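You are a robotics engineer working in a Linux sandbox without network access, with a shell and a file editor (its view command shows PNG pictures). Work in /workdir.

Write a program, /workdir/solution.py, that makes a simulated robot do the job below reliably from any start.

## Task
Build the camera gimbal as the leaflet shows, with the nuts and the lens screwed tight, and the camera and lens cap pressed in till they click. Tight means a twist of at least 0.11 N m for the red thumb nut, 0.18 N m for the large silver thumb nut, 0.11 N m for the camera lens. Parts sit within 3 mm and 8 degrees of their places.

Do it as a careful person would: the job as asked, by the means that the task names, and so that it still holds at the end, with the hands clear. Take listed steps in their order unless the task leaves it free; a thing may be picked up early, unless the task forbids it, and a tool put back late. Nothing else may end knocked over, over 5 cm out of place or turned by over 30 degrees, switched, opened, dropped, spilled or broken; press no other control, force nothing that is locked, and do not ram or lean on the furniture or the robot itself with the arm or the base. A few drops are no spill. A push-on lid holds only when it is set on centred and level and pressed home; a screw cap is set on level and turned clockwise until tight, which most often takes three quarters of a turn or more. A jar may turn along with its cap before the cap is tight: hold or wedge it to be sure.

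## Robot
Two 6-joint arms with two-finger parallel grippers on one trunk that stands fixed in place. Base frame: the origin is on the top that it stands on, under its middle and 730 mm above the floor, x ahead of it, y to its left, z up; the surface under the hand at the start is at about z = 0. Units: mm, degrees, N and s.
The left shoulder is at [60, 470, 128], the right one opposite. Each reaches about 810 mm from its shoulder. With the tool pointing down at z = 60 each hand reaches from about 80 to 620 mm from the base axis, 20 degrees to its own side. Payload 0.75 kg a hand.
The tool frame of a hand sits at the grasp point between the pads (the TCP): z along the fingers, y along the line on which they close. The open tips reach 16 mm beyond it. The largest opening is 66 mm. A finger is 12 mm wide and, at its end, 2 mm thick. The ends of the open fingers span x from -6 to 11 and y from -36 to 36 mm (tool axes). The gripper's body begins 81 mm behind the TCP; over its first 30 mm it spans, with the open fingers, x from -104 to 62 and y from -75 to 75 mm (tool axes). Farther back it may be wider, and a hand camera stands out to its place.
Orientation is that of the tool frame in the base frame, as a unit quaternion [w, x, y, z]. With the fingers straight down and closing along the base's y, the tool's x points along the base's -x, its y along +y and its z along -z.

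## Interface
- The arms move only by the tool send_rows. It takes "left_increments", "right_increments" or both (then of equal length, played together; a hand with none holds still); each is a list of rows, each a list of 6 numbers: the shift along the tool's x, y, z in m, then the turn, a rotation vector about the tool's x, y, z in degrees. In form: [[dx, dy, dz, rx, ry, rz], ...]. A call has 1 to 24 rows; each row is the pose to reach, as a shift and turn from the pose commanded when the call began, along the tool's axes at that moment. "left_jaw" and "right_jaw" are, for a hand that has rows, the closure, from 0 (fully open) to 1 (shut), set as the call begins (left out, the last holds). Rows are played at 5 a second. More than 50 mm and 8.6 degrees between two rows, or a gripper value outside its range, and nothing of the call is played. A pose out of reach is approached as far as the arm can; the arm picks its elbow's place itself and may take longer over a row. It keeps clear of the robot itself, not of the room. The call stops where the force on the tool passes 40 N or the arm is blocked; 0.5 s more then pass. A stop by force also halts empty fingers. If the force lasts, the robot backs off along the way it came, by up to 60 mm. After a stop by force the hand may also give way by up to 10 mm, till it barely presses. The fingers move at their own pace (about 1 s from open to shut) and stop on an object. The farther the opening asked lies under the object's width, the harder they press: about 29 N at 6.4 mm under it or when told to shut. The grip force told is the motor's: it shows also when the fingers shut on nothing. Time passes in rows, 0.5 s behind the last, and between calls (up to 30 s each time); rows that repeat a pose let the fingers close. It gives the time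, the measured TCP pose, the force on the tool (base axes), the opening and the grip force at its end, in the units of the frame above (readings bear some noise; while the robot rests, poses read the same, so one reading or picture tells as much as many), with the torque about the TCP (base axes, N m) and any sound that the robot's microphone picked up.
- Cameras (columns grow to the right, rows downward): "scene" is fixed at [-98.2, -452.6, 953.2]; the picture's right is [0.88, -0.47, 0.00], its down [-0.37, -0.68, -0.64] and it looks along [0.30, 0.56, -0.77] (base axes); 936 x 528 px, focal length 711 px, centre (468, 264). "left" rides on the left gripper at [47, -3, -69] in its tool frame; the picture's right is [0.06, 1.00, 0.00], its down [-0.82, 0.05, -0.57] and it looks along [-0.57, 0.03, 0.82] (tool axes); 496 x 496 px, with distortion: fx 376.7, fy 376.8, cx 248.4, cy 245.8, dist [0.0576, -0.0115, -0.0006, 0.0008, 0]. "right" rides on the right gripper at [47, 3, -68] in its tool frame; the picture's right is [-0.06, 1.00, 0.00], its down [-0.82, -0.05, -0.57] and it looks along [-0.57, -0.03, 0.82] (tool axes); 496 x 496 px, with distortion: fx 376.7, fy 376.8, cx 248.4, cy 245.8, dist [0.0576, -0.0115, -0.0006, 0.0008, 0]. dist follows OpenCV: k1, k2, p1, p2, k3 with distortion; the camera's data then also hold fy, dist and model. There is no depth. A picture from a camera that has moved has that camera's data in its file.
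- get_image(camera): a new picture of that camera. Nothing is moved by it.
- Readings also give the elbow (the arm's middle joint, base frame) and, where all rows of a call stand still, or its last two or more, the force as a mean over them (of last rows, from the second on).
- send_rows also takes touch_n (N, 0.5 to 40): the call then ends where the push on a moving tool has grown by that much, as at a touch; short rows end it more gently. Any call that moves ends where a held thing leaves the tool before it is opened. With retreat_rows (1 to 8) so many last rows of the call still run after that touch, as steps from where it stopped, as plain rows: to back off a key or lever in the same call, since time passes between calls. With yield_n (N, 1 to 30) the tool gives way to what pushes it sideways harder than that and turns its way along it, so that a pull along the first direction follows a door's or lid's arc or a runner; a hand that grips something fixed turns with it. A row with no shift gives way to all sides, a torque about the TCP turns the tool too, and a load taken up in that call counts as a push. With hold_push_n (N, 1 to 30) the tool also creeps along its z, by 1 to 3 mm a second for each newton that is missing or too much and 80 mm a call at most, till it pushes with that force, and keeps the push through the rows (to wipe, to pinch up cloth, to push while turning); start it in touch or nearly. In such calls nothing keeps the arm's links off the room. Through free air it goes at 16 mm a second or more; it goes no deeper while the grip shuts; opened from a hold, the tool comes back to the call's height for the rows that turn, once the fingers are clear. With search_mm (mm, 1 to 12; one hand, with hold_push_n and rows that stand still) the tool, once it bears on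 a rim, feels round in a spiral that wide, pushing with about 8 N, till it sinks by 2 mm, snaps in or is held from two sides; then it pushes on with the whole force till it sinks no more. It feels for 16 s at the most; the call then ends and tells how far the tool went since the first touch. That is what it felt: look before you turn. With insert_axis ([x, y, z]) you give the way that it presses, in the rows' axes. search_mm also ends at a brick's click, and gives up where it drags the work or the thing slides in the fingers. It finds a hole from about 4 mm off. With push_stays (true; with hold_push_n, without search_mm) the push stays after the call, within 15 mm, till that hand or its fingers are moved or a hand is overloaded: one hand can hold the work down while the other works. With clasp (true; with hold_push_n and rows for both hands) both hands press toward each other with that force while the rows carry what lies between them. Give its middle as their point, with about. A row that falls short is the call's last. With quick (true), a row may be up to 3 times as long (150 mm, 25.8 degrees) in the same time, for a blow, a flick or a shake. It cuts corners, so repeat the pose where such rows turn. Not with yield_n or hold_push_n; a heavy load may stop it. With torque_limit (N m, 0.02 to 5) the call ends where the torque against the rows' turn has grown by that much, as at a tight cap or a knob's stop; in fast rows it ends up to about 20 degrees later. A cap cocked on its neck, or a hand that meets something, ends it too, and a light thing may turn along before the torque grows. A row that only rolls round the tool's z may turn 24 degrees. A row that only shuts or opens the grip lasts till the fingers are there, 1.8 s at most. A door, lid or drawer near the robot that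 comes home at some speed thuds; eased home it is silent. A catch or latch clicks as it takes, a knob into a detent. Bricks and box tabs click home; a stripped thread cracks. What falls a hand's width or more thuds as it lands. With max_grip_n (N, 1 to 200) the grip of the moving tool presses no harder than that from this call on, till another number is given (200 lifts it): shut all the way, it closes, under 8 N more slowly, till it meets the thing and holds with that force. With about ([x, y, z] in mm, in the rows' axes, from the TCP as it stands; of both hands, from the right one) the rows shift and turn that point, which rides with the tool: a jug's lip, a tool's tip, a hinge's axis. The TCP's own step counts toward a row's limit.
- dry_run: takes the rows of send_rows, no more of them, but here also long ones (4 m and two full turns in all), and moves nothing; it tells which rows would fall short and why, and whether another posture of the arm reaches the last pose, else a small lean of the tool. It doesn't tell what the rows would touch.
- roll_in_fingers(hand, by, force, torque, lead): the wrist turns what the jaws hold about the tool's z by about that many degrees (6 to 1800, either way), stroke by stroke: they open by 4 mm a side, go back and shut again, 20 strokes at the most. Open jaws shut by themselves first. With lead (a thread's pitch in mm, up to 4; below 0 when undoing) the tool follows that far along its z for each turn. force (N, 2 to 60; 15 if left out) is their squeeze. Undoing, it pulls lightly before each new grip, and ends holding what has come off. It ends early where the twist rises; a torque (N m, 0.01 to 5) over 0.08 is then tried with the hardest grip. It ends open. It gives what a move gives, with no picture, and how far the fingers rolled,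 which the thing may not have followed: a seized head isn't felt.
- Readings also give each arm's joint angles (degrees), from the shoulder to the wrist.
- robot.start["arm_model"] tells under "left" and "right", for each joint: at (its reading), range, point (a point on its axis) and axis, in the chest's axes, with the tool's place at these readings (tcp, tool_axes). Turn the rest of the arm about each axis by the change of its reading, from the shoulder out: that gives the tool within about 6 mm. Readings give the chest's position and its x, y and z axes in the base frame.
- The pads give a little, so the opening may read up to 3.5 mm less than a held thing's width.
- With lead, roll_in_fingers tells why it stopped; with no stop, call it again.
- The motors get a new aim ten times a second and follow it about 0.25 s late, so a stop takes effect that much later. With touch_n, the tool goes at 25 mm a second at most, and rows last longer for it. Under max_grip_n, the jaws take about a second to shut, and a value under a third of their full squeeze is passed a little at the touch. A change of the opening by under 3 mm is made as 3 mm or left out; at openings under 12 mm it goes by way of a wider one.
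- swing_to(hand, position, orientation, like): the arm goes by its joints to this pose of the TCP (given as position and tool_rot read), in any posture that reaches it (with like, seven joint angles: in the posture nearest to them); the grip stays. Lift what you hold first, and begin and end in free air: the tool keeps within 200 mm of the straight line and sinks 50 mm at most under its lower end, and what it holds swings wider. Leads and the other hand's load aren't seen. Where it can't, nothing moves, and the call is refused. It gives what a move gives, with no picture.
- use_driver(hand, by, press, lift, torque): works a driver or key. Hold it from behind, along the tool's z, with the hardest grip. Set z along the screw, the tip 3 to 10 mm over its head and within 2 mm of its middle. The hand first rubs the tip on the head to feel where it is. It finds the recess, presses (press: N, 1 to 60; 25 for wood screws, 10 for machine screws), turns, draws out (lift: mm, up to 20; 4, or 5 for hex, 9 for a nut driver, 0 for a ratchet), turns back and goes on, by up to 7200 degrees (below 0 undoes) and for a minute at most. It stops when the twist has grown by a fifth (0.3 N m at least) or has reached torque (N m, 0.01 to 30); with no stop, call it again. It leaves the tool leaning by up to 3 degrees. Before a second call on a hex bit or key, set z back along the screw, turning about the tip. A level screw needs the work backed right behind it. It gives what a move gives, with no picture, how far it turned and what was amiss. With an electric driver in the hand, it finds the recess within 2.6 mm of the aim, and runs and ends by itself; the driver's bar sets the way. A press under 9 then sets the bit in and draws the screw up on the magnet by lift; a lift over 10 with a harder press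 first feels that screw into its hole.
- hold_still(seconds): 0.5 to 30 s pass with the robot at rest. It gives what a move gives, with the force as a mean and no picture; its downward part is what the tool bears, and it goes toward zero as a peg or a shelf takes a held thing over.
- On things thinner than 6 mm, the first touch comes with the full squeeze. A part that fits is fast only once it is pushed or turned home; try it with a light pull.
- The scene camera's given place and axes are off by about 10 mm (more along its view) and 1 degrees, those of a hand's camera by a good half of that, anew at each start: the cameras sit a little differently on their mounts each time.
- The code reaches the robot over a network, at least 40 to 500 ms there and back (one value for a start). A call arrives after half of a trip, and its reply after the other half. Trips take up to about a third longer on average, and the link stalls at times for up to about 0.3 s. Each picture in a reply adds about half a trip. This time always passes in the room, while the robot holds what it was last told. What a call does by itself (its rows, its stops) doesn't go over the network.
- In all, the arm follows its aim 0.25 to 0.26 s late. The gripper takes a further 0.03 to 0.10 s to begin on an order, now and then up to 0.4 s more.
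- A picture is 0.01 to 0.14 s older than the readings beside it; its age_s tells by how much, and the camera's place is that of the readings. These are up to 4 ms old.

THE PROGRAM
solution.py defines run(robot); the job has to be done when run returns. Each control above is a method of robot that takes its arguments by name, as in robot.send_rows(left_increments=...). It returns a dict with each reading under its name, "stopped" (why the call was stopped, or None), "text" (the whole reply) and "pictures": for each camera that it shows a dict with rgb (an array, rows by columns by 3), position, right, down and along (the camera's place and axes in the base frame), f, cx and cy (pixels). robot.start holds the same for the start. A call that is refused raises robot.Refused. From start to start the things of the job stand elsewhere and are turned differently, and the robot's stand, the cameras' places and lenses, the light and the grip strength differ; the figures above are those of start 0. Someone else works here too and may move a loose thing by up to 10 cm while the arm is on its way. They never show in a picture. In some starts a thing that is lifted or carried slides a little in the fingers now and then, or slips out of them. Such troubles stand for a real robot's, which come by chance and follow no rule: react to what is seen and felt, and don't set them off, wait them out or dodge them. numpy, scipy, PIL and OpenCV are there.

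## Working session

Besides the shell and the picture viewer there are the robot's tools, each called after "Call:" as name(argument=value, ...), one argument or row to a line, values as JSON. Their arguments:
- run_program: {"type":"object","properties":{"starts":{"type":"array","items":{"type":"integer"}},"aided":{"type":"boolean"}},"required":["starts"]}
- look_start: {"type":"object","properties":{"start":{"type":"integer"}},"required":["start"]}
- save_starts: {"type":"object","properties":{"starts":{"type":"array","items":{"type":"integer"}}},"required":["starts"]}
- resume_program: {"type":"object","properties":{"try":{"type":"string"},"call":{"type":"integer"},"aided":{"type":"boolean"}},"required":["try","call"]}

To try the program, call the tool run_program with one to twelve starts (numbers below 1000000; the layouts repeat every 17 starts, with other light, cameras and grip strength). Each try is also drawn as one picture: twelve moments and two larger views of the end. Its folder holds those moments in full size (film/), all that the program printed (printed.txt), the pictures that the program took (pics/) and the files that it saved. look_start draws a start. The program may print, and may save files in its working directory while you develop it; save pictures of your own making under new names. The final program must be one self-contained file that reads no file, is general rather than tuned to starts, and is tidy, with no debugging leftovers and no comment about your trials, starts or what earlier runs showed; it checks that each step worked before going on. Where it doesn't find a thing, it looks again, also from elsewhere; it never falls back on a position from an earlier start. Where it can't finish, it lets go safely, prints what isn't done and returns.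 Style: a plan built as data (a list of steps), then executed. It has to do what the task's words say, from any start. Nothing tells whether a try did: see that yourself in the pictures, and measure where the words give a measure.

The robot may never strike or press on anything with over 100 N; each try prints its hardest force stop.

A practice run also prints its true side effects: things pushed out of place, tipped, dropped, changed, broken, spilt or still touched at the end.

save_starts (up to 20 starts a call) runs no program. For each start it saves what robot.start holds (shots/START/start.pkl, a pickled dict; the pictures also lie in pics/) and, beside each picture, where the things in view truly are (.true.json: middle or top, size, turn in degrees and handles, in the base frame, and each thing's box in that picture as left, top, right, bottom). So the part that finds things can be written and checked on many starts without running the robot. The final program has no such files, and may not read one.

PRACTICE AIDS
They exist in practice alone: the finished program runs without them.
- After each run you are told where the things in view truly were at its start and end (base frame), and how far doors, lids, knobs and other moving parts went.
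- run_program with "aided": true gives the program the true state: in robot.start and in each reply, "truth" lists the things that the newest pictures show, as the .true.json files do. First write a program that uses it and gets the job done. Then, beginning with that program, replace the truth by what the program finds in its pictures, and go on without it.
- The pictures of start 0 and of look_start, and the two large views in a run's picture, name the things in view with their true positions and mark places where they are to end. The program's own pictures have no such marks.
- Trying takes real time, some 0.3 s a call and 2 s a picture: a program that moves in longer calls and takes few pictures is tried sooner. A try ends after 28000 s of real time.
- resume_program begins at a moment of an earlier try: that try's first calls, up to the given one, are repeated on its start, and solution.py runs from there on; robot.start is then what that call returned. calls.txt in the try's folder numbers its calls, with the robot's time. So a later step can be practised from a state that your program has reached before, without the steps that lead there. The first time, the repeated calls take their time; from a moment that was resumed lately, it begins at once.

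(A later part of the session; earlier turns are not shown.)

```bash
cd /workdir && cat src/80_mounting.py src/90_plan.py dev/e24.py dev/e23.py
```

```text
# ---------------------------------------------------------------- mounting

# Where a part goes on the mounting plate: its axis, the heights of its foot at which it can catch,
# and the one at which it comes to rest. The hand aims by the edges inside mark, which it sees from
# peek (ahead, aside and above); with no peek the part hides them, and the hand looks beforehand.
Fitting = namedtuple("Fitting", "name kind at entries rest mark peek")
AIMS = [(0, 0), (0, 0), (0.9, 0), (-0.9, 0), (0, 0.9), (0, -0.9)]


def column(at, radius, foot):
    return lathe([(radius, foot), (radius, 200)], at, 16)


def find_axis(bench, view, at, mark, swing=6):
    """The frame on the table under a place of the gimbal, as the edges inside mark show it."""
    gimbal, wide = bench.gimbal, np.ptp(mark.corners[:, 0]) > 60
    spot(bench, view, gimbal, 6, swing, at)
    found = fit(view, gimbal.kind.solids, gimbal.frame, (1, 1, 0, 0, 0, 2 * wide), blockers=view.load,
                pivot=gimbal.frame @ pose((*at, 0)), focus=mark)
    return standing((found.frame if found.quality > FAIR_FIT else gimbal.frame) @ pose((*at, 0)))


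def hand_over(bench, at, height, roll=0):
    """The pose of the builder's upright hand with its fingertips over a place of the gimbal."""
    point = apply(bench.gimbal.frame, (*at, height + TIPS[2]))
    return pose(point, tool_rotation(bench.builder.bearing(point)[1] + roll))


def inspect(bench, at, height, mark):
    """Looks down at a place of the gimbal with the empty hand."""
    locate(bench, bench.gimbal.kind)
    make_way_for(bench, bench.builder)
    travel(bench, bench.builder, hand_over(bench, at, height), opening=FULL_OPENING)
    return find_axis(bench, bench.builder.look(), at, mark)


def surroundings(bench, fitting, level):
    """What stands round a part on the gimbal, above a level."""
    obstacles, axis = bench.obstacles(bench.builder.held), apply(bench.gimbal.frame, (*fitting.at, 0))
    return obstacles[(distances(obstacles, axis) > fitting.kind.grips[0].width / 2 + 2) & (obstacles[:, 2] > level + 1)]


def best_turn(bench, fitting):
    """The turn about its axis with which the held part is set on most easily."""
    arm, grip = bench.builder, fitting.kind.grips[0]
    seat, obstacles = bench.gimbal.frame @ pose((*fitting.at, fitting.rest)), surroundings(bench, fitting, fitting.rest)
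    turns = bench.ranked([pose(rotation=rot_z(yaw)) for yaw in range(0, 360, fitting.kind.period or 10)],
                         lambda each: awkwardness(arm, seat @ each @ inverse(arm.hold), 50, grip.width + 12, obstacles))
    if not turns:
        raise Setback(f"no room for the hand to fit the {fitting.name}")
    return turns[0]


def foot_height(arm):
    return (arm.tool @ arm.hold)[2, 3]


def feel_in(arm, tool, entry, rest):
    """Lowers the held part past a rim on its way to rest; tool is the pose with its foot on that rim."""
    joints = arm.joints_to(tool)
    hover = arm.tool_at(joints - arm.shoulder_step(joints, 2))
    arm.slide(raised(hover, 1), pace=6)
    arm.settle(hover, arm.hold[:3, 3])
    arm.dip(foot_height(arm) - entry + 2)
    for attempt in range(3):
        if attempt:
            arm.wiggle()
        arm.dip(2.2)
        if foot_height(arm) < max(entry - 3, rest + 1.2):
            return True
        if attempt and foot_height(arm) > entry - 0.3:
            break
    return False


def confirm(bench, fitting, swing=6):
    """Checks, from more sides where need be, that a fitted part is at its place."""
    arm, fitted = bench.builder, bench.stack[fitting.name]
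    others = BASE.solids + [solid for part in bench.stack.values() if part is not fitted for solid in part.solids()]
    for side in (None, 0, 70, -70):
        if side is not None:
            travel(bench, arm, hand_over(bench, fitting.at, bench.gimbal.kind.height + 30, side), opening=FULL_OPENING)
        view = arm.look()
        spot(bench, view, bench.gimbal, 6, swing, fitting.at)
        place = bench.gimbal.frame @ fitted.frame
        found = fit(view, fitted.kind.solids, place, (0.5, 0.5, 0.5, 0, 0, 0), blockers=moved(others, bench.gimbal.frame))
        if (found.quality > FAIR_FIT and np.linalg.norm((found.frame - place)[:3, 3]) < 2.5
                and strangeness(view, Part(fitted.kind, place), view.free()) < OTHER_COLOUR):
            return
    bench.enter(fitting.name, None)
    bench.parts.append(Part(fitted.kind, place))
    bench.lose(bench.parts[-1])
    raise Setback(f"the {fitting.name} is not at its place")


def lower_onto(bench, fitting, axis):
    """Slides the held part down onto its place; axis is that place if it can't be seen past the part."""
    arm, top, turned = bench.builder, fitting.entries[0], best_turn(bench, fitting)
    ahead, aside, above = fitting.peek or (0, 0, 25)
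    for aim in AIMS if fitting.peek else AIMS[:2]:
        over = bench.gimbal.frame @ pose((*fitting.at, top + above)) @ turned @ inverse(arm.hold)
        travel(bench, arm, over @ pose((-ahead, aside, 0)))
        view = arm.look()
        check_hold(view, arm)
        if fitting.peek:
            axis = find_axis(bench, view, fitting.at, fitting.mark)
        goal = axis @ turned @ inverse(arm.hold) @ pose((*aim, 0))
        if ahead or aside:
            arm.slide(raised(goal, top + 15))
        entered = all(feel_in(arm, raised(goal, entry), entry, fitting.rest) for entry in fitting.entries)
        if entered and foot_height(arm) > fitting.rest + 3:
            arm.slide(raised(goal, fitting.rest + 1), pace=6)
        down = entered and arm.feel_down(5) and abs(foot_height(arm) - fitting.rest) < 3.5
        if down or not grips_well(arm, arm.grip):  # what slips out here may well land in its place
            return Part(fitting.kind, pose((*fitting.at, fitting.rest)) @ turned)
        arm.slide(raised(goal, top + 10), pace=8)
    raise Setback(f"the {fitting.name} won't go on")


def set_on(bench, fitting):
    """Fetches a part, slides it onto its place and lets go."""
    arm = bench.builder
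    locate(bench, bench.gimbal.kind)
    if fitting.name not in bench.stack:
        axis = None if fitting.peek else inspect(bench, fitting.at, fitting.entries[0] + 50, fitting.mark)
        fetch(bench, fitting.kind)
        bench.enter(fitting.name, lower_onto(bench, fitting, axis))
        bench.parts.remove(arm.held)
        let_go(arm, 50)
    else:
        inspect(bench, fitting.at, bench.gimbal.kind.height + 30, fitting.mark)
    confirm(bench, fitting)


def free_sweep(bench, fitting, tool, opening):
    """The pose from which the last joint can turn farthest with the hand clear, and the angle at which it ends."""
    arm, body, obstacles = bench.builder, fingers(opening) + HOUSING, surroundings(bench, fitting, tool[2, 3] - TIPS[2] - 4)
    joints, rolls = arm.joints_to(tool), np.arange(-156, 157, 3)
    clear = [clearance(arm.tool_at(np.r_[joints[:5], roll]), body, obstacles) > 1.5 for roll in rolls]
    runs = [[roll for roll, _ in run] for fine, run in itertools.groupby(zip(rolls, clear), lambda pair: pair[1]) if fine]
    sweep = min(runs, key=lambda run: abs(np.mean(run)) - 10 * len(run), default=[])
    if len(sweep) < 10:
        raise Setback(f"no room to turn the {fitting.name}")
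    return arm.tool_at(np.r_[joints[:5], sweep[0]]), sweep[-1]


def wrench(arm, last, torque):
    """Turns on in small steps against the twist; gives the twist that was kept up."""
    twists = [0.0, 0.0]
    while arm.aim[5] < last and len(twists) < 14 and min(twists[-2:]) < torque + 0.08:
        arm.send([[0, 0, 0, 0, 0, 4]] * 2)
        twists.append(arm.twist)
    return max(min(twists[-2:]), np.mean(twists[-4:]))


def screw_tight(bench, fitting, seat, pitch, torque):
    """Runs a part down its thread stroke by stroke, bearing on it so that the gimbal stays, and tightens it."""
    arm, kind, grip = bench.builder, fitting.kind, fitting.kind.grips[0]
    opening, mark = grip.width + 7, column(fitting.at, kind.radius + 1, seat)
    height, snug = bench.stack[fitting.name].frame[2, 3], False

    def stroke_at(axis):
        tool = pose(axis[:3, 3] + [0, 0, max(height, seat) + grip.tips[2] + TIPS[2]], tool_rotation(0))
        return free_sweep(bench, fitting, tool, opening)

    start, last = stroke_at(inspect(bench, fitting.at, bench.gimbal.kind.height + 30, mark))
    travel(bench, arm, raised(start, kind.height + 15), opening=opening)
    arm.slide(start, pace=7)
    while height > seat - 3 * pitch:
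        start, last = stroke_at(find_axis(bench, arm.look(), fitting.at, mark, 30 if snug else 8))
        arm.settle(start, TIPS * [0, 0, 1], within=0.6)
        if not squeeze(arm, grip):
            raise Setback(f"the fingers missed the {fitting.name}")
        arm.bear_down(12)
        first, pace = arm.joints[5], 23 if height > seat + 1.5 * pitch else 14
        if snug:
            twist = wrench(arm, last, torque)
            tight, snug = twist > torque + 0.05, twist > 0.08
        else:
            tight, snug = False, bool(arm.spin(last, pace, torque_limit=0.1)["stopped"]) or arm.twist > 0.09
        height -= pitch * max(arm.joints[5] - first, 10) / 360
        arm.relax()
        if tight and height > (seat + fitting.rest) / 2:
            raise Setback(f"the {fitting.name} binds before it is down")
        bench.enter(fitting.name, Part(kind, pose((*fitting.at, seat if tight else max(height, seat)))))
        if tight:
            arm.set_jaws(opening + 2)
            arm.slide(raised(arm.tool, 50), pace=9)
            return confirm(bench, fitting, 30)
        arm.spin(first, wait=3, opening=opening)
    raise Setback(f"the {fitting.name} turns without getting tight")


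def press_home(bench, fitting, seat, opening):
    """Presses a part down with the fingertips, harder and harder, till it clicks."""
    arm, kind = bench.builder, fitting.kind
    top = fitting.rest + kind.solids[0].corners[:, 2].max()
    axis = inspect(bench, fitting.at, top + 40, column(fitting.at, kind.radius + 1, fitting.rest))
    tool = min((axis @ pose((0, 0, top), tool_rotation(yaw)) @ pose(-TIPS) for yaw in (90, 270)),
               key=lambda each: abs(arm.joints_to(each)[5]))
    travel(bench, arm, raised(tool, 25), opening=opening)
    arm.slide(raised(tool, 4), pace=6)
    arm.settle(raised(tool, 2), within=0.8)
    arm.feel_down(4)
    for force in (10, 15, 20, 24, 28, 31, 34):
        clicked = arm.clicked
        if arm.bear_down(force)["stopped"] or clicked:
            break
    arm.slide(raised(tool, 40), pace=7)
    if not arm.clicked:
        raise Setback(f"the {fitting.name} did not click")
    bench.enter(fitting.name, Part(kind, pose((*fitting.at, seat))))
    confirm(bench, fitting)


# ---------------------------------------------------------------- the plan

Step = namedtuple("Step", "text action arguments")
MIDDLE = (0, 0)
TRIES = 12


def slide_on(*fitting):
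    return [Step(f"put on the {fitting[0]}", set_on, [Fitting(*fitting)])]


def screw_on(*fitting, seat, pitch, torque):
    return slide_on(*fitting) + [Step(f"tighten the {fitting[0]}", screw_tight, [Fitting(*fitting), seat, pitch, torque])]


def press_in(*fitting, seat, opening):
    return slide_on(*fitting) + [Step(f"press the {fitting[0]} home", press_home, [Fitting(*fitting), seat, opening])]


def make_plan():
    corners = list(enumerate(STUDS, 1))
    plan = [Step("find the parts", survey, []), Step("set out the mounting plate", set_up_site, [])]
    for number, at in corners:
        plan += slide_on(f"blue damper {number}", BLUE, at, [47], 6, column(at, 2.8, 7), (0, 0, 33))
    plan += slide_on("floating plate", FLOAT, MIDDLE, [47], 22, column(MIDDLE, 64, 23), None)
    for number, at in corners:
        plan += slide_on(f"white damper {number}", WHITE, at, [47], 26, column(at, 2.8, 27), (0, 0, 33))
    for number, at in corners:
        plan += screw_on(f"red thumb nut {number}", RED, at, [47], 42.5, column(at, 10, 32), (0, 0, 38),
                         seat=38, pitch=0.8, torque=0.11)
    plan += slide_on("pan motor", MOTOR, MIDDLE, [51.5, 45.5], 26, column(MIDDLE, 8, 27), (20, 0, 45))
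    plan += slide_on("yoke", YOKE, MIDDLE, [62, 51.5], 46, column(MIDDLE, 22, 27), (20, 0, 45))
    plan += screw_on("silver thumb nut", SILVER, MIDDLE, [62], 59.2, column(MIDDLE, 4.5, 53), (0, 0, 55),
                     seat=52, pitch=1.25, torque=0.18)
    plan += press_in("camera", CAMERA, MIDDLE, [92], 77, column(MIDDLE, 51, 53), (0, 55, 40), seat=76, opening=38)
    plan += screw_on("lens", LENS, MIDDLE, [120], 116.7, column(MIDDLE, 13, 113), (20, 0, 45), seat=114, pitch=0.8, torque=0.11)
    plan += press_in("lens cap", CAP, MIDDLE, [144], 138.6, column(MIDDLE, 19, 115), (20, 0, 45), seat=137.5, opening=16)
    return plan


def free_hands(bench):
    """Brings both hands, empty, up and out of the way; what they still hold goes back near where it stood."""
    for arm in sorted(bench.arms, key=lambda arm: arm.tool[2, 3]):
        arm.relax()
        part = arm.held
        if part and arm.opening < 0.4 * arm.grip.width:
            part.frame, arm.held = standing(arm.tool), None
        if not arm.held:
            arm.set_jaws(min(FULL_OPENING, arm.opening + 8))
        if arm.tool[2, 3] < 180:
            arm.slide(backed(arm.tool, 50), pace=8)
        if arm.held:
            places = free_places(bench, arm, distances(CELLS, arm.source[:3, 3]))
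            put_down(bench, arm, itertools.chain(places, [arm.source] * (part.kind is part.kind.upright)))
        if part:
            bench.lose(part)


def attempt(bench, step, failures):
    """Does a step, afresh after each setback; tells whether it got done."""
    for bench.setbacks in range(TRIES):
        try:
            if bench.setbacks:
                free_hands(bench)
                round_up(bench)
            step.action(bench, *step.arguments)
            return True
        except failures as failure:
            print(f"{step.text}: {failure}")
    return False


def withdraw(bench):
    free_hands(bench)
    for arm in bench.arms:
        park(bench, arm)


def run(robot):
    bench, plan, failures = Bench(robot), make_plan(), (Setback, robot.Refused)
    undone = list(itertools.dropwhile(lambda step: attempt(bench, step, failures), plan))
    attempt(bench, Step("take the hands away", withdraw, []), failures)
    print("Not done: " + "; ".join(step.text for step in undone) if undone else "The gimbal is built.")
_lower=lower_onto; TODO={'blue damper 2':(10,5,30),'blue damper 4':(-15,-10,45),'white damper 1':(-28,10,35),'white damper 3':(5,-28,25),'red thumb nut 1':(30,-8,35),'pan motor':(33,0,30)}
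def lower_onto(bench,fitting,axis):
    if fitting.name in TODO:
        x,y,h=TODO.pop(fitting.name); arm=bench.builder; level=26 if 'floating plate' in bench.stack else 6
        over=bench.gimbal.frame@pose((x,y,level+h+25))@best_turn(bench,fitting)@inverse(arm.hold)
        travel(bench,arm,over); arm.slide(raised(over,-25)); arm.send([[0,0,0,0,0,0],[0,0,-15,0,0,0],[0,0,-40,0,0,0],[0,0,-40,0,0,0]],arm.opening+8); arm.set_jaws(0)
        keep(arm.look(),'dropped'); say(' DROPPED',fitting.name,true(NAMES.get(fitting.kind.name,fitting.kind.name),over[:3,3]),bench.gimbal.middle)
        raise Setback('test drop')
    return _lower(bench,fitting,axis)
def drop_on(bench,kind,off):
    part=locate(bench,kind); arm=bench.builder
    try: fetch(bench,kind)
    except Setback as e: print(e); return
    for small in sorted([p for p in bench.parts if p.kind.radius<12],key=lambda p:unhandiness(bench,p.middle)-bench.room(part,p)[cell_of(p.middle)]):
        for f in bench.ranked([pose(small.frame[:3,3]+[0,0,30],rot_z(y))@pose(off) for y in range(0,360,20)],lambda f:awkwardness(arm,f@inverse(arm.hold),20,30,bench.obstacles(part))+(math.inf if bench.room(*[p for p in bench.parts if p.kind.radius<14 or p is part])[cell_of(apply(f,kind.cloud))].min()<10 else 0)):
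            if route(bench,arm,f@inverse(arm.hold)):
                travel(bench,arm,f@inverse(arm.hold)); arm.set_jaws(arm.opening+10); arm.slide(raised(arm.tool,50)); arm.set_jaws(0)
                keep(arm.look(),'dropped'); say(' DROPPED',kind.name,'on',small.kind.name,small.middle,true(NAMES.get(kind.name,kind.name),f[:3,3]))
                free_hands(bench); round_up(bench); return
def run(robot):
    bench,done=begin(robot,None); DBG['bench']=bench
    if START in (28,29):
        global screw_tight
        screw_tight=lambda *a:None
        return play(bench,None,'put on the pan motor',5)
    TODO.clear(); play(bench,None,'find the parts')
    try:
        if START==30: drop_on(bench,BASE,(30,10,0)); play(bench,'find the parts','put on the blue damper 1',3)
        else:
            drop_on(bench,FLOAT,(25,10,0)); 
            for bench.setbacks in range(2):
                try: fetch(bench,FLOAT); say('FETCHED'); free_hands(bench); break
                except Setback as e: print(e); free_hands(bench); round_up(bench)
    except Exception: print(traceback.format_exc()[-700:])
    dump()
def run(robot):
    bench,done=begin(robot,None); DBG['bench']=bench
    play(bench,None,None,8)
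```

```bash
cd /workdir && cat dev/dbg.py; for s in 28 29; do echo == $s; cut -c1-200 runs/047_start$s/printed.txt | tail -22; done
```

```text
# ======================= dev only
import pickle, os, time, json, sys, traceback
np.set_printoptions(suppress=True,precision=2,linewidth=220)
cv2.setNumThreads(1)
class Counter:
    def __init__(s,robot,n=0): s.r=robot; s.start=robot.start; s.Refused=robot.Refused; s.n=n; s.last=robot.start; s.truth=robot.start.get('truth')
    def __getattr__(s,name):
        f=getattr(s.r,name)
        def g(**kw):
            s.n+=1; out=f(**kw)
            if name=='dry_run':
                if 'fall short' in out['text']: say('  dry',out['text'][:200].replace('\n',' '))
                return out
            if name!='get_image': s.last=out
            elif out.get('truth'): s.truth=out['truth']
            t=[l for l in out['text'].split('\n') if l and not l.startswith(('left','right','chest','clock','truth','stops so far'))] if name!='get_image' else []
            if t: say('  >',name,{k:v for k,v in kw.items() if 'incr' not in k and k not in('position','orientation')},[l[:230] for l in t])
            return out
        return g
DBG={'robot':None,'n':0}
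def say(*a):
    with open('log.txt','a') as f: print(f"[{DBG['robot'].n} {DBG['robot'].last['clock']:.0f}s]",*a,file=f)
def state(arm,tag=''):
    r=DBG['robot'].last; say(tag,'tcp',arm.tool[:3,3],'tilt %.1f'%tilt_of(arm.tool),'q6 %.0f'%arm.joints[5],'w',arm.opening,'Fz',arm.push,'Mz',arm.twist,*(['part',(arm.tool@arm.hold)[:3,3]] if arm.held else []))
def true(name,near=None):
    T=[t for t in DBG['robot'].truth or [] if name in t['name']]
    if near is not None and T: T=[min(T,key=lambda t:np.linalg.norm(np.array(t['centre'])-near))]
    return [(t['centre'],t['yaw'],t['tilt'],t['foot_top_z']) for t in T]
_fit=fit
def fit(view,solids,frame,spread,steps=None,blockers=(),pivot=None,focus=None):
    f=_fit(view,solids,frame,spread,steps,blockers,pivot,focus); who=sys._getframe(1).f_code.co_name; n=DBG['robot'].n
    if who in('sightings','<genexpr>'): return f
    c=np.zeros(3) if pivot is None or who=='check_hold' else apply(inverse(frame),pivot[:3,3])
    say('  fit',who,'q %.2f n %d'%(f.quality,f.samples),'at',apply(f.frame,c),'moved',apply(f.frame,c)-apply(frame,c),turn_vector(f.frame[:3,:3]@frame[:3,:3].T).round(1))
    if DBG.get('im',(0,))[0] is not view: DBG['im']=(view,cv2.resize((255*(view.rgb[:,:,::-1]/255.)**.7).astype(np.uint8),None,fx=2,fy=2,interpolation=cv2.INTER_CUBIC),[0])
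    _,im,k=DBG['im']; P=view.outline(moved(solids,f.frame),view.fingers()+list(blockers))[0]
    if focus is not None: P=P[focus.moved(f.frame).distance(P)<0]
    for u in view.project(P): cv2.circle(im,tuple(np.round((u*2+.5)*8).astype(int)),10,[(0,255,255),(255,255,0),(255,0,255),(0,255,0)][k[0]%4],-1,cv2.LINE_AA,3)
    k[0]+=1; os.makedirs('fits',exist_ok=True); cv2.imwrite(f'fits/{n:04d}.jpg',im,[cv2.IMWRITE_JPEG_QUALITY,85])
    return f
def watch(owner,name,show):
    g=getattr(owner,name) if owner else globals()[name]
    def h(*a,**k):
        n=DBG['robot'].n; r=g(*a,**k); show(a,r,DBG['robot'].n-n); return r
    setattr(owner,name,h) if owner else globals().__setitem__(name,h)
watch(Arm,'settle',lambda a,r,n:say('  settle',n,r))
watch(Arm,'dip',lambda a,r,n:state(a[0],'  dip %.1f went %.1f'%(a[1],r)))
watch(Arm,'wiggle',lambda a,r,n:state(a[0],'  wiggle'))
watch(Arm,'feel_down',lambda a,r,n:state(a[0],'  feel_down %s %d'%(r,n)))
watch(Arm,"spin",lambda a,r,n:len(a)>2 and state(a[0],"  spin"))
watch(None,'wrench',lambda a,r,n:state(a[0],'  wrench %.3f %s'%(r,[l[5][2] for l in LOG[-n+1:]])))
watch(None,'pick_up',lambda a,r,n:state(a[1],' picked %s by %s lean %d at %s'%(a[2].kind.name,a[1].side,a[3].lean,a[2].frame[:2,3].round())))
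watch(None,'put_down',lambda a,r,n:say(' put down'))
watch(None,'choose_site',lambda a,r,n:say(' site',r,'base',a[1].middle))
watch(None,'search',lambda a,r,n:say(' search done',a[1].name,r,n))
watch(None,'calibrate',lambda a,r,n:say(' calib',*[x.errors for x in a[0]],*([np.array([apply(x.tool_at(q),TIPS)[2] for x,q in a[5]])] if len(a)>5 else [])))
watch(None,'survey',lambda a,r,n:say(' parts',[(p.kind.name,*p.frame[:2,3].round().astype(int).tolist()) for p in a[0].parts],'missing',[k.name for k in a[0].missing]))
KINDS={k.name:k for k in KIT}
class Pk(pickle.Pickler):
    def persistent_id(s,o):
        if o is DBG['robot']: return 'robot'
        if o is BASE.grips: return 'grips'
        if isinstance(o,Kind) and KINDS.get(o.name) is o: return o.name
        if isinstance(o,type) and o.__name__ in globals() and o.__module__==__name__: return 'class '+o.__name__
class Un(pickle.Unpickler):
    def persistent_load(s,k): return DBG['robot'] if k=='robot' else BASE.grips if k=='grips' else globals()[k[6:]] if k.startswith('class ') else KINDS[k]
def save_state(bench,extra=None):
    os.makedirs('ck',exist_ok=True); n=DBG['robot'].n
    with open(f'ck/{n}.pkl','wb') as f: Pk(f).dump((n,bench,extra))
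    say('CHECKPOINT',extra,'cpu %.0f'%time.process_time())
def load_state(path):
    DBG['robot'].n,bench,extra=Un(open(path,'rb')).load(); return bench,extra
LOG=[]
_send=Arm.send
def send(self,rows,opening=None,**o):
    r=_send(self,rows,opening,**o); s=self.side
    LOG.append((DBG['robot'].n,s,self.aim.copy(),self.joints.copy(),r.get(s+'_mean force',r[s+'_force']),r[s+'_moment'],self.way.copy(),self.opening,r['stopped']))
    return r
Arm.send=send
def dump(): pickle.dump(LOG,open('sends.pkl','wb'))
def begin(robot,ck=None):
    robot=DBG['robot']=Counter(robot)
    if not ck: return Bench(robot),None
    run,n=ck.split('/'); import glob
    return load_state(glob.glob(f'/workdir/runs/{run}*/ck/{n}.pkl')[0])
_print=print
def print(*a,**k):
    if 'file' in k: return _print(*a,**k)
    say('PRINT',*a); _print(*a)
def play(bench,first=None,last=None,tries=4):
    global TRIES; TRIES=tries
    plan=make_plan(); names=[s.text for s in plan]; F=(Setback,DBG['robot'].Refused)
    try:
        for step in plan[names.index(first)+1 if first else 0:names.index(last)+1 if last else None]:
            say('STEP',step.text)
            if not attempt(bench,step,F): print('GAVE UP',step.text); break
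            save_state(bench,step.text); dump()
        else:
            if not last: attempt(bench,Step('away',withdraw,[]),F); print('DONE')
    except Exception: print(traceback.format_exc()[-700:])
    dump()
_ls=load_state
def load_state(path):
    b,e=_ls(path)
    for a in b.arms: [a.__dict__.setdefault(k,v) for k,v in dict(adrift=True,clicked=False,source=None).items()]
    return b,e
def restack(bench,done):
    plan=make_plan(); names=[s.text for s in plan]; bench.stack={}
    for s in plan[2:names.index(done)+1]:
        f=s.arguments[0]; bench.enter(f.name,Part(f.kind,pose((*f.at,f.rest if len(s.arguments)==1 else s.arguments[1]))))
_begin=begin
def begin(robot,ck=None):
    b,d=_begin(robot,ck)
    if d and b.stack: restack(b,d)
    return b,d

NAMES={'mounting plate':'mounting plate','silver thumb nut':'silver','camera':'survey camera','lens':'camera lens'}
_check_hold=check_hold
def check_hold(view,arm):
    k=arm.held.kind; was=view.tool@arm.hold; pivot=view.tool@pose(TIPS)
    f=_fit(view,k.solids,was,(4,0.5,4,2,10,3*(k.period>0)),grid((6,1),0,(6,2),0,(18,6),0),pivot=pivot)
    say('  HOLD',k.name,'q %.2f'%f.quality,difference(pivot,f.frame@inverse(was)@pivot).round(1),'w',arm.opening,'est',apply(was,(0,0,k.height/2)).round(1),'true',true(NAMES.get(k.name,k.name),was[:3,3]))
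    _check_hold(view,arm)
def tilt_of(frame): return math.degrees(math.acos(min(1.0, abs(frame[2, 2]))))
_ls2=load_state
def load_state(path):
    b,e=_ls2(path)
    for k,v in dict(strays=[],setbacks=0,dice=np.random.default_rng(1)).items(): b.__dict__.setdefault(k,v)
    for a in b.arms: a.__dict__.setdefault('grip',None)
    return b,e
def keep(view,tag):
    os.makedirs('views',exist_ok=True); v=copy.copy(view); v.forget(); v.__dict__.pop('bare',None); a=copy.copy(view.arm); a.held=a.grip=None; v.arm=a
    with open(f"views/{DBG['robot'].n:04d}.pkl",'wb') as f: Pk(f).dump((v,DBG['robot'].truth,tag,[(p.kind.upright.name,pname(p.kind),p.frame) for p in DBG['bench'].parts] if 'bench' in DBG else []))
def pname(k): return k.name+('/%d'%k.upright.postures.index(k) if k is not k.upright and k in k.upright.postures else '')
_take=take_stock
def take_stock(bench,views,seen):
    n=len(bench.parts); _take(bench,views,seen)
    if len(views)==1:
        keep(views[0],'search')
        for p in bench.parts[n:]: say('  found',pname(p.kind),p.middle.round(),'yaw %.0f'%yaw_of(p.frame),'true',true(NAMES.get(p.kind.name,p.kind.name),p.middle))
POSTURES={pname(p):p for k in KIT for p in k.postures}
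KINDS.update(POSTURES)
def _pid(s,o):
    if o is DBG['robot']: return 'robot'
    if o is BASE.grips: return 'grips'
    if isinstance(o,Kind) and KINDS.get(pname(o)) is o: return pname(o)
    if isinstance(o,type) and o.__name__ in globals() and o.__module__==__name__: return 'class '+o.__name__
Pk.persistent_id=_pid
START=int(os.getcwd().split('start')[-1]) if 'start' in os.getcwd() else -1
_off=off_colour
def off_colour(view,kind,mask):
    r=_off(view,kind,mask); who=sys._getframe(1).f_code.co_name
    if who=='strangeness': who=sys._getframe(2).f_code.co_name
    if who!='sightings' and (r>0.75 or who=='check_way_up'): say('  colour',who,pname(kind),'%.2f'%r,view.tints[mask&~view.bare].mean(0))
    return r
_cwu=check_way_up
def check_way_up(view,part,blockers):
    keep(view,'way up %s %s'%(pname(part.kind),part.frame[:2,3])); say('  way up?',pname(part.kind),true(NAMES.get(part.kind.name,part.kind.name),part.middle)); _cwu(view,part,blockers)
== 28
put on the blue damper 2: test drop
solution.py:1063: RuntimeWarning: Mean of empty slice.
  return np.linalg.norm((view.tints[mask & ~view.bare].mean(axis=0) - shades) / [0.25, 0.2, 1.4], axis=1).min()
numpy/_core/_methods.py:136: RuntimeWarning: invalid value encountered in divide
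  ret = um.true_divide(
put on the blue damper 4: test drop
put on the white damper 1: test drop
put on the white damper 3: test drop
put on the white damper 4: the white damper has shifted in the fingers
put on the red thumb nut 1: the red thumb nut is not where it was
put on the red thumb nut 1: test drop
solution.py:2016: RuntimeWarning: Mean of empty slice.
  if who!='sightings' and (r>0.75 or who=='check_way_up'): say('  colour',who,pname(kind),'%.2f'%r,view.tints[mask&~view.bare].mean(0))
put on the pan motor: test drop
== 29
put on the blue damper 2: test drop
solution.py:1063: RuntimeWarning: Mean of empty slice.
  return np.linalg.norm((view.tints[mask & ~view.bare].mean(axis=0) - shades) / [0.25, 0.2, 1.4], axis=1).min()
numpy/_core/_methods.py:136: RuntimeWarning: invalid value encountered in divide
  ret = um.true_divide(
put on the blue damper 2: the blue damper is not where it was
put on the blue damper 4: test drop
put on the blue damper 4: the blue damper is not where it was
put on the blue damper 4: the blue damper is not where it was
put on the floating plate: the floating plate won't go on
put on the white damper 1: test drop
put on the white damper 3: test drop
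put on the red thumb nut 1: test drop
solution.py:2016: RuntimeWarning: Mean of empty slice.
  if who!='sightings' and (r>0.75 or who=='check_way_up'): say('  colour',who,pname(kind),'%.2f'%r,view.tints[mask&~view.bare].mean(0))
put on the pan motor: test drop
```

```bash
cd /workdir && grep -n "colour\|DROPPED\|SETBACK\|Setback\|STEP" runs/047_start29/log.txt | cut -c1-200 | head -70
```

```text
1:[0 0s] STEP find the parts
10:[149 294s] STEP set out the mounting plate
31:[226 427s] STEP put on the blue damper 1
48:[255 486s] STEP put on the blue damper 2
52:[270 512s]  DROPPED blue damper 2 [([370.0, 400.0, 14.0], 177.0, 0, [6.0, 22.0])] [383.33 391.73  23.5 ]
93:[367 690s] STEP put on the blue damper 3
122:[451 862s] STEP put on the blue damper 4
126:[466 888s]  DROPPED blue damper 4 [([388.0, 384.0, 14.0], -14.0, 0, [6.0, 22.0])] [382.98 394.23  23.5 ]
196:[699 1334s] STEP put on the floating plate
242:[832 1585s] STEP put on the white damper 1
246:[850 1616s]  DROPPED white damper 1 [([368.0, 365.0, 32.0], -38.0, 0, [26.0, 38.0])] [379.03 396.45  31.  ]
266:[890 1694s] STEP put on the white damper 2
281:[916 1743s] STEP put on the white damper 3
285:[931 1769s]  DROPPED white damper 3 [([399.0, 407.0, 32.0], 151.0, 0, [26.0, 38.0])] [379.35 397.41  31.  ]
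303:[966 1827s] STEP put on the white damper 4
318:[987 1865s] STEP put on the red thumb nut 1
322:[1001 1891s]  DROPPED red thumb nut 1 [([375.0, 426.0, 32.0], -110.0, 0, [26.0, 38.0])] [379.1  396.88  31.  ]
329:[1014 1908s]   colour check_way_up red thumb nut nan [nan nan nan]
331:[1014 1908s]   colour check_way_up red thumb nut/2 nan [nan nan nan]
344:[1032 1943s]   colour confirm red thumb nut 1.04 [ 1.25 -0.03 -1.86]
346:[1032 1943s] STEP tighten the red thumb nut 1
348:[1032 1943s] STEP put on the red thumb nut 2
352:[1036 1950s]   colour check_way_up red thumb nut 0.29 [ 1.11  0.01 -1.15]
354:[1036 1950s]   colour check_way_up red thumb nut/2 0.30 [ 1.11  0.01 -1.17]
367:[1059 1996s]   colour confirm red thumb nut 0.93 [ 1.24 -0.02 -1.73]
369:[1059 1996s] STEP tighten the red thumb nut 2
371:[1059 1996s] STEP put on the red thumb nut 3
375:[1063 2001s]   colour check_way_up red thumb nut 0.71 [ 1.16 -0.03 -1.72]
377:[1063 2001s]   colour check_way_up red thumb nut/2 0.68 [ 1.14 -0.03 -1.74]
390:[1081 2034s]   colour confirm red thumb nut 0.97 [ 1.23 -0.03 -1.83]
392:[1081 2034s] STEP tighten the red thumb nut 3
394:[1081 2034s] STEP put on the red thumb nut 4
398:[1090 2049s]   colour check_way_up red thumb nut 0.52 [ 1.14 -0.01 -1.49]
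400:[1090 2049s]   colour check_way_up red thumb nut/2 0.46 [ 1.06 -0.02 -1.57]
407:[1108 2083s]   colour check_way_up red thumb nut 0.50 [ 1.14 -0.01 -1.46]
409:[1108 2083s]   colour check_way_up red thumb nut/2 0.43 [ 1.06 -0.02 -1.53]
414:[1112 2087s]   colour check_way_up red thumb nut 0.42 [ 1.12  0.01 -1.37]
416:[1112 2087s]   colour check_way_up red thumb nut/2 0.49 [ 1.14  0.   -1.4 ]
429:[1129 2120s]   colour confirm red thumb nut 0.94 [ 1.24 -0.02 -1.72]
431:[1129 2120s] STEP tighten the red thumb nut 4
433:[1129 2120s] STEP put on the pan motor
437:[1145 2149s]  DROPPED pan motor [([366.0, 428.0, 36.0], -134.0, 0, [26.0, 46.0])] [379.1  397.17  31.  ]
444:[1162 2176s]   colour check_way_up pan motor nan [nan nan nan]
446:[1162 2176s]   colour check_way_up pan motor/2 nan [nan nan nan]
453:[1177 2204s]   colour check_way_up pan motor 0.38 [ 0.47 -0.68 -0.85]
455:[1177 2204s]   colour check_way_up pan motor/2 3.78 [ 0.47 -0.68 -0.85]
460:[1181 2210s]   colour check_way_up pan motor 0.51 [ 0.5  -0.67 -1.05]
462:[1181 2210s]   colour check_way_up pan motor/2 3.76 [ 0.5  -0.67 -1.05]
```

```bash
cd /workdir && sed -n '93,242p' runs/047_start29/log.txt | grep -v "fit spot\|  dry \|settle [1-5] \|CHECKPOINT" | cut -c1-190 | sed 's/  */ /g'
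```

```text
[367 690s] STEP put on the blue damper 3
[382 721s] picked blue damper by left lean 0 at [456. 235.] tcp [452.36 234.92 49.15] tilt 0.2 q6 129 w 16.6 Fz -2.6 Mz 0.02 part [454.74 235.83 28.79]
[390 743s] feel_down True 2 tcp [589.53 464.51 19.72] tilt 0.2 q6 -42 w 16.6 Fz 10.26 Mz 0.0 part [587.59 462.95 -0.65]
[393 747s] put down
[407 773s] picked blue damper by left lean -42 at [587. 463.] tcp [578.95 455.75 47.56] tilt 41.9 q6 86 w 16.9 Fz -2.0 Mz -0.08 part [587.47 463. 29.85]
[416 793s] feel_down True 4 tcp [582.39 444.51 19.9 ] tilt 42.1 q6 -99 w 16.9 Fz 5.4 Mz 0.08 part [587.98 449.16 -0.83]
[419 797s] put down
[430 819s] picked blue damper by left lean 0 at [588. 449.] tcp [588.07 449.57 48.05] tilt 0.5 q6 -1 w 16.6 Fz -2.3 Mz 0.05 part [587.02 449.65 27.47]
[433 824s] HOLD blue damper q 0.74 [-0.3 0.1 0.2 -0.1 1.3 -0. ] w 16.6 est [355.5 344. 87.6] true [([347.0, 342.0, 88.0], 2.0, 179, [80.0, 96.0])]
[433 824s] fit check_hold q 0.74 n 83 at [355.81 343.86 79.57] moved [ 0.29 -0.1 -0. ] [0. 0. 0.]
[433 824s] fit find_axis q 0.51 n 46 at [356.03 341.89 -0. ] moved [-0.61 -0. -0. ] [ 0. -0. 0.]
[440 838s] settle 6 [ 0.2 -0.15 1.29]
[441 840s] dip 5.3 went 4.3 tcp [356.84 342. 66.56] tilt 0.6 q6 -3 w 16.6 Fz 2.0 Mz -0.03 part [356.11 342.29 45.98]
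[442 842s] dip 2.2 went 1.8 tcp [356.44 341.8 64.73] tilt 0.9 q6 -3 w 16.6 Fz 0.8 Mz -0.01 part [355.62 342.1 44.14]
[443 848s] wiggle tcp [356.94 342.26 63.72] tilt 1.1 q6 -3 w 16.6 Fz -1.0 Mz -0.05 part [356.11 342.69 43.14]
[444 850s] dip 2.2 went 1.8 tcp [356.94 342.07 61.96] tilt 1.4 q6 -3 w 16.6 Fz 0.8 Mz 0.06 part [355.99 342.52 41.39]
[448 858s] feel_down True 3 tcp [356.77 342.14 26.37] tilt 0.3 q6 -3 w 17.6 Fz 8.3 Mz -0.01 part [356.14 342.34 5.78]
[451 862s] fit confirm q 0.76 n 79 at [355.59 342.67 6.27] moved [-0.34 0.21 0.27] [-0. 0. -0.]
[451 862s] STEP put on the blue damper 4
[460 879s] picked blue damper by left lean 0 at [424. 121.] tcp [423.98 122.38 47.18] tilt 0.2 q6 -1 w 16.2 Fz -3.0 Mz 0.01 part [423.21 123.18 28.28]
[466 888s] DROPPED blue damper 4 [([388.0, 384.0, 14.0], -14.0, 0, [6.0, 22.0])] [382.98 394.23 23.5 ]
[466 888s] PRINT put on the blue damper 4: test drop
[475 901s] found blue damper/1 [395. 386. 15.] yaw -11 true [([388.0, 384.0, 14.0], -14.0, 0, [6.0, 22.0])]
[475 901s] search done blue damper True 4
[488 926s] picked blue damper by left lean 0 at [395. 386.] tcp [397.37 386.25 57.59] tilt 0.3 q6 1 w 16.2 Fz -2.5 Mz 0.02 part [394.92 386.96 36.69]
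[495 939s] feel_down True 3 tcp [587.35 477.47 20.46] tilt 0.9 q6 -40 w 16.2 Fz 5.61 Mz 0.02 part [585.16 475.84 -0.41]
[498 943s] put down
[512 969s] picked blue damper by left lean -42 at [586. 477.] tcp [576.73 469.97 49.8 ] tilt 41.8 q6 86 w 16.2 Fz -2.7 Mz -0.1 part [584.88 476.96 30.65]
[521 989s] feel_down True 4 tcp [580.77 443.92 22.29] tilt 41.7 q6 -99 w 16.2 Fz 4.56 Mz 0.11 part [587.41 449.4 1.75]
[524 993s] put down
[528 1000s] PRINT put on the blue damper 4: the blue damper is not where it was
[537 1012s] found blue damper/1 [584. 452. 9.] yaw 133 true [([578.0, 448.0, 9.0], -49.0, 90, [-3.0, 20.0])]
[537 1012s] search done blue damper True 4
[557 1054s] settle 10 [-0.71 -1.14 1.53]
[559 1058s] picked blue damper by left lean 0 at [585. 452.] tcp [586.78 449.03 51.8 ] tilt 0.7 q6 39 w 15.1 Fz -2.6 Mz 0.04 part [584.1 451.59 28.78]
[572 1085s] feel_down True 8 tcp [454.76 244.32 22.8 ] tilt 0.5 q6 69 w 15.1 Fz 9.27 Mz 0.02 part [455.5 247.87 -0.24]
[575 1088s] put down
[591 1122s] picked blue damper by left lean -42 at [455. 245.] tcp [452.92 233.44 45.39] tilt 41.8 q6 48 w 15.1 Fz -2.1 Mz -0.04 part [454.3 244.68 27.07]
[601 1148s] feel_down True 5 tcp [568.86 421.76 23.16] tilt 41.9 q6 -101 w 15.1 Fz 5.26 Mz 0.05 part [574.85 426.69 2.17]
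[604 1152s] PRINT put on the blue damper 4: the blue damper is not where it was
[613 1165s] found blue damper/1 [576. 428. 9.] yaw 125 true [([569.0, 425.0, 9.0], 40.0, 90, [0.0, 18.0])]
[613 1165s] search done blue damper True 4
[627 1189s] picked blue damper by left lean 0 at [577. 428.] tcp [578.57 427.38 50.2 ] tilt 0.5 q6 43 w 16.9 Fz -2.0 Mz 0.0 part [576.89 429.34 28.59]
[635 1204s] feel_down True 4 tcp [590.16 476.02 20.93] tilt 0.5 q6 -41 w 16.9 Fz 10.31 Mz -0.02 part [588.13 474.49 -0.68]
[638 1208s] put down
[653 1240s] picked blue damper by left lean -42 at [588. 474.] tcp [579.45 467.3 51.66] tilt 42.0 q6 87 w 16.6 Fz -3.0 Mz -0.06 part [587.27 474. 31.37]
[662 1261s] feel_down True 4 tcp [569.99 453.29 21.44] tilt 41.7 q6 -108 w 16.6 Fz 6.24 Mz 0.07 part [574.79 461.85 1.24]
[665 1264s] put down
[675 1285s] picked blue damper by left lean 0 at [574. 461.] tcp [575.33 461.84 48.7 ] tilt 0.2 q6 -1 w 16.2 Fz -2.2 Mz 0.01 part [573.82 461.91 28.37]
[678 1289s] HOLD blue damper q 0.76 [-0.8 0.1 0. -0.7 -0.7 0. ] w 16.2 est [427.5 357.9 88.3] true [([420.0, 356.0, 89.0], -66.0, 178, [81.0, 97.0])]
[678 1289s] fit check_hold q 0.75 n 82 at [428.18 357.51 80.29] moved [ 0.64 -0.4 0. ] [ 0. -0. -0.]
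[678 1289s] fit find_axis q 0.56 n 46 at [426.55 355.24 0. ] moved [ 0.22 -0.15 0. ] [-0. 0. -0.]
[685 1304s] dip 4.7 went 3.6 tcp [427.07 355.11 66.45] tilt 0.5 q6 12 w 16.2 Fz 0.5 Mz 0.01 part [426.45 355.61 46.12]
[686 1306s] dip 2.2 went 0.3 tcp [427.07 355.34 66.13] tilt 0.4 q6 12 w 16.2 Fz 1.8 Mz -0.04 part [426.4 355.8 45.8]
[687 1312s] wiggle tcp [428.17 355.59 63.82] tilt 0.8 q6 12 w 16.2 Fz 0.5 Mz 0.01 part [427.5 356.19 43.5 ]
[688 1314s] dip 2.2 went 1.9 tcp [427.17 356.1 61.97] tilt 1.0 q6 12 w 16.2 Fz -0.7 Mz 0.01 part [426.38 356.73 41.66]
[696 1330s] feel_down True 7 tcp [427.53 356.25 25.85] tilt 0.2 q6 12 w 16.9 Fz 4.77 Mz -0.02 part [426.99 356.58 5.52]
[699 1334s] fit confirm q 0.79 n 68 at [426.23 356.98 6.48] moved [0.35 0.18 0.48] [-0. 0. 0.]
[699 1334s] STEP put on the floating plate
[702 1337s] fit find_axis q 0.45 n 80 at [382.87 395.07 -0. ] moved [ 0.28 0.37 -0. ] [ 0. 0. -0.5]
[710 1352s] picked floating plate by left lean 0 at [180. 262.] tcp [180.6 261.1 58.06] tilt 0.1 q6 10 w 13.7 Fz -3.5 Mz -0.01 part [179.57 264.01 29.51]
[713 1357s] HOLD floating plate q 0.70 [-0.3 0. 0.4 -0.2 -0. 0.1] w 13.7 est [383.2 396.5 91.8] true [([376.0, 395.0, 91.0], -79.0, 0, [71.0, 111.0])]
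[713 1357s] fit check_hold q 0.69 n 214 at [383.43 396.59 71.81] moved [ 0.22 0.06 -0.02] [ 0. -0. -0.1]
[717 1365s] dip 4.4 went 3.2 tcp [385.67 396.12 74.79] tilt 0.4 q6 -24 w 13.7 Fz 3.4 Mz 0.04 part [382.69 395.69 46.24]
[718 1367s] dip 2.2 went 2.5 tcp [385.37 396.04 72.32] tilt 0.9 q6 -24 w 13.7 Fz -0.8 Mz 0.07 part [382.16 395.58 43.8 ]
[720 1371s] feel_down True 1 tcp [387.16 396.27 60.55] tilt 0.8 q6 -25 w 13.7 Fz 7.46 Mz 0.0 part [384.76 395.76 31.95]
[724 1375s] HOLD floating plate q 0.69 [ 1.1 0. -3.6 -0.1 0.7 -0.5] w 13.7 est [383. 396.1 91.6] true [([374.0, 394.0, 96.0], -78.0, 1, [75.0, 116.0])]
[724 1375s] fit check_hold q 0.30 n 216 at [383.57 396.52 71.6 ] moved [0.6 0.39 0. ] [ 0. 0. -0.6]
[731 1389s] settle 6 [0.33 0.19 0.76]
[732 1391s] dip 4.7 went 3.4 tcp [384.98 395.35 74.94] tilt 0.3 q6 -26 w 13.7 Fz -0.4 Mz 0.01 part [382.77 395.33 46.38]
[733 1393s] dip 2.2 went 2.2 tcp [384.68 395.67 72.77] tilt 0.6 q6 -26 w 13.7 Fz -0.6 Mz 0.02 part [382.23 395.68 44.23]
[734 1399s] wiggle tcp [386.78 396.93 72.34] tilt 0.6 q6 -25 w 13.7 Fz 0.5 Mz -0.02 part [384.55 397.09 43.78]
[735 1401s] dip 2.2 went 0.9 tcp [386.48 396.85 71.42] tilt 0.6 q6 -25 w 13.7 Fz 1.1 Mz -0.02 part [384.2 396.95 42.87]
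[743 1416s] feel_down True 7 tcp [384.57 396.92 46.62] tilt 1.0 q6 -25 w 13.7 Fz 5.83 Mz -0.02 part [381.99 397.03 18.08]
[744 1419s] PRINT put on the floating plate: the floating plate won't go on
[763 1456s] feel_down False 12 tcp [178.48 263.5 25.06] tilt 2.0 q6 48 w 13.7 Fz 3.3 Mz -0.03 part [179.05 266.37 -3.44]
[766 1460s] put down
[772 1469s] found floating plate [179. 268. 20.] yaw 160 true [([172.0, 267.0, 20.0], 160.0, 0, [0.0, 40.0])]
[772 1469s] search done floating plate True 4
[775 1475s] fit find_axis q 0.48 n 86 at [379.26 396.44 -0. ] moved [ 0.33 0.19 -0. ] [ 0. 0. -0.3]
[790 1506s] picked floating plate by left lean 15 at [180. 268.] tcp [180.45 268.5 59.48] tilt 15.0 q6 -144 w 13.7 Fz -2.3 Mz -0.03 part [180.46 268.83 29.6 ]
[801 1530s] feel_down True 6 tcp [229.09 263.39 30.09] tilt 14.2 q6 61 w 13.7 Fz 4.98 Mz 0.09 part [228.72 263.5 0.21]
[804 1534s] put down
[813 1549s] picked floating plate by left lean 0 at [229. 264.] tcp [227.59 261.61 56.86] tilt 0.8 q6 39 w 13.7 Fz -3.7 Mz 0.0 part [227.47 264.98 28.48]
[816 1555s] HOLD floating plate q 0.69 [-0.4 0. 0.3 -0.1 0.2 -0.1] w 13.7 est [377.8 396.2 91.7] true [([371.0, 394.0, 91.0], 101.0, 0, [71.0, 112.0])]
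[816 1555s] fit check_hold q 0.69 n 216 at [378.06 396.29 71.68] moved [ 0.29 0.11 -0.02] [0. 0. 0.]
[821 1566s] dip 5.1 went 5.0 tcp [381.66 397.49 73.52] tilt 0.8 q6 -24 w 13.7 Fz 0.6 Mz -0.01 part [378.58 397.03 45.12]
[822 1568s] dip 2.2 went 2.1 tcp [381.56 397.48 71.47] tilt 1.2 q6 -24 w 13.7 Fz 0.9 Mz -0.02 part [378.3 397.1 43.09]
[829 1581s] feel_down True 6 tcp [382.66 397.12 48.7 ] tilt 0.9 q6 -24 w 13.7 Fz 9.35 Mz 0.0 part [379.56 396.71 20.3 ]
[832 1585s] fit confirm q 0.71 n 197 at [378.99 396.41 21.47] moved [-0.04 -0.04 -0.53] [-0. -0. -0.]
[832 1585s] STEP put on the white damper 1
```

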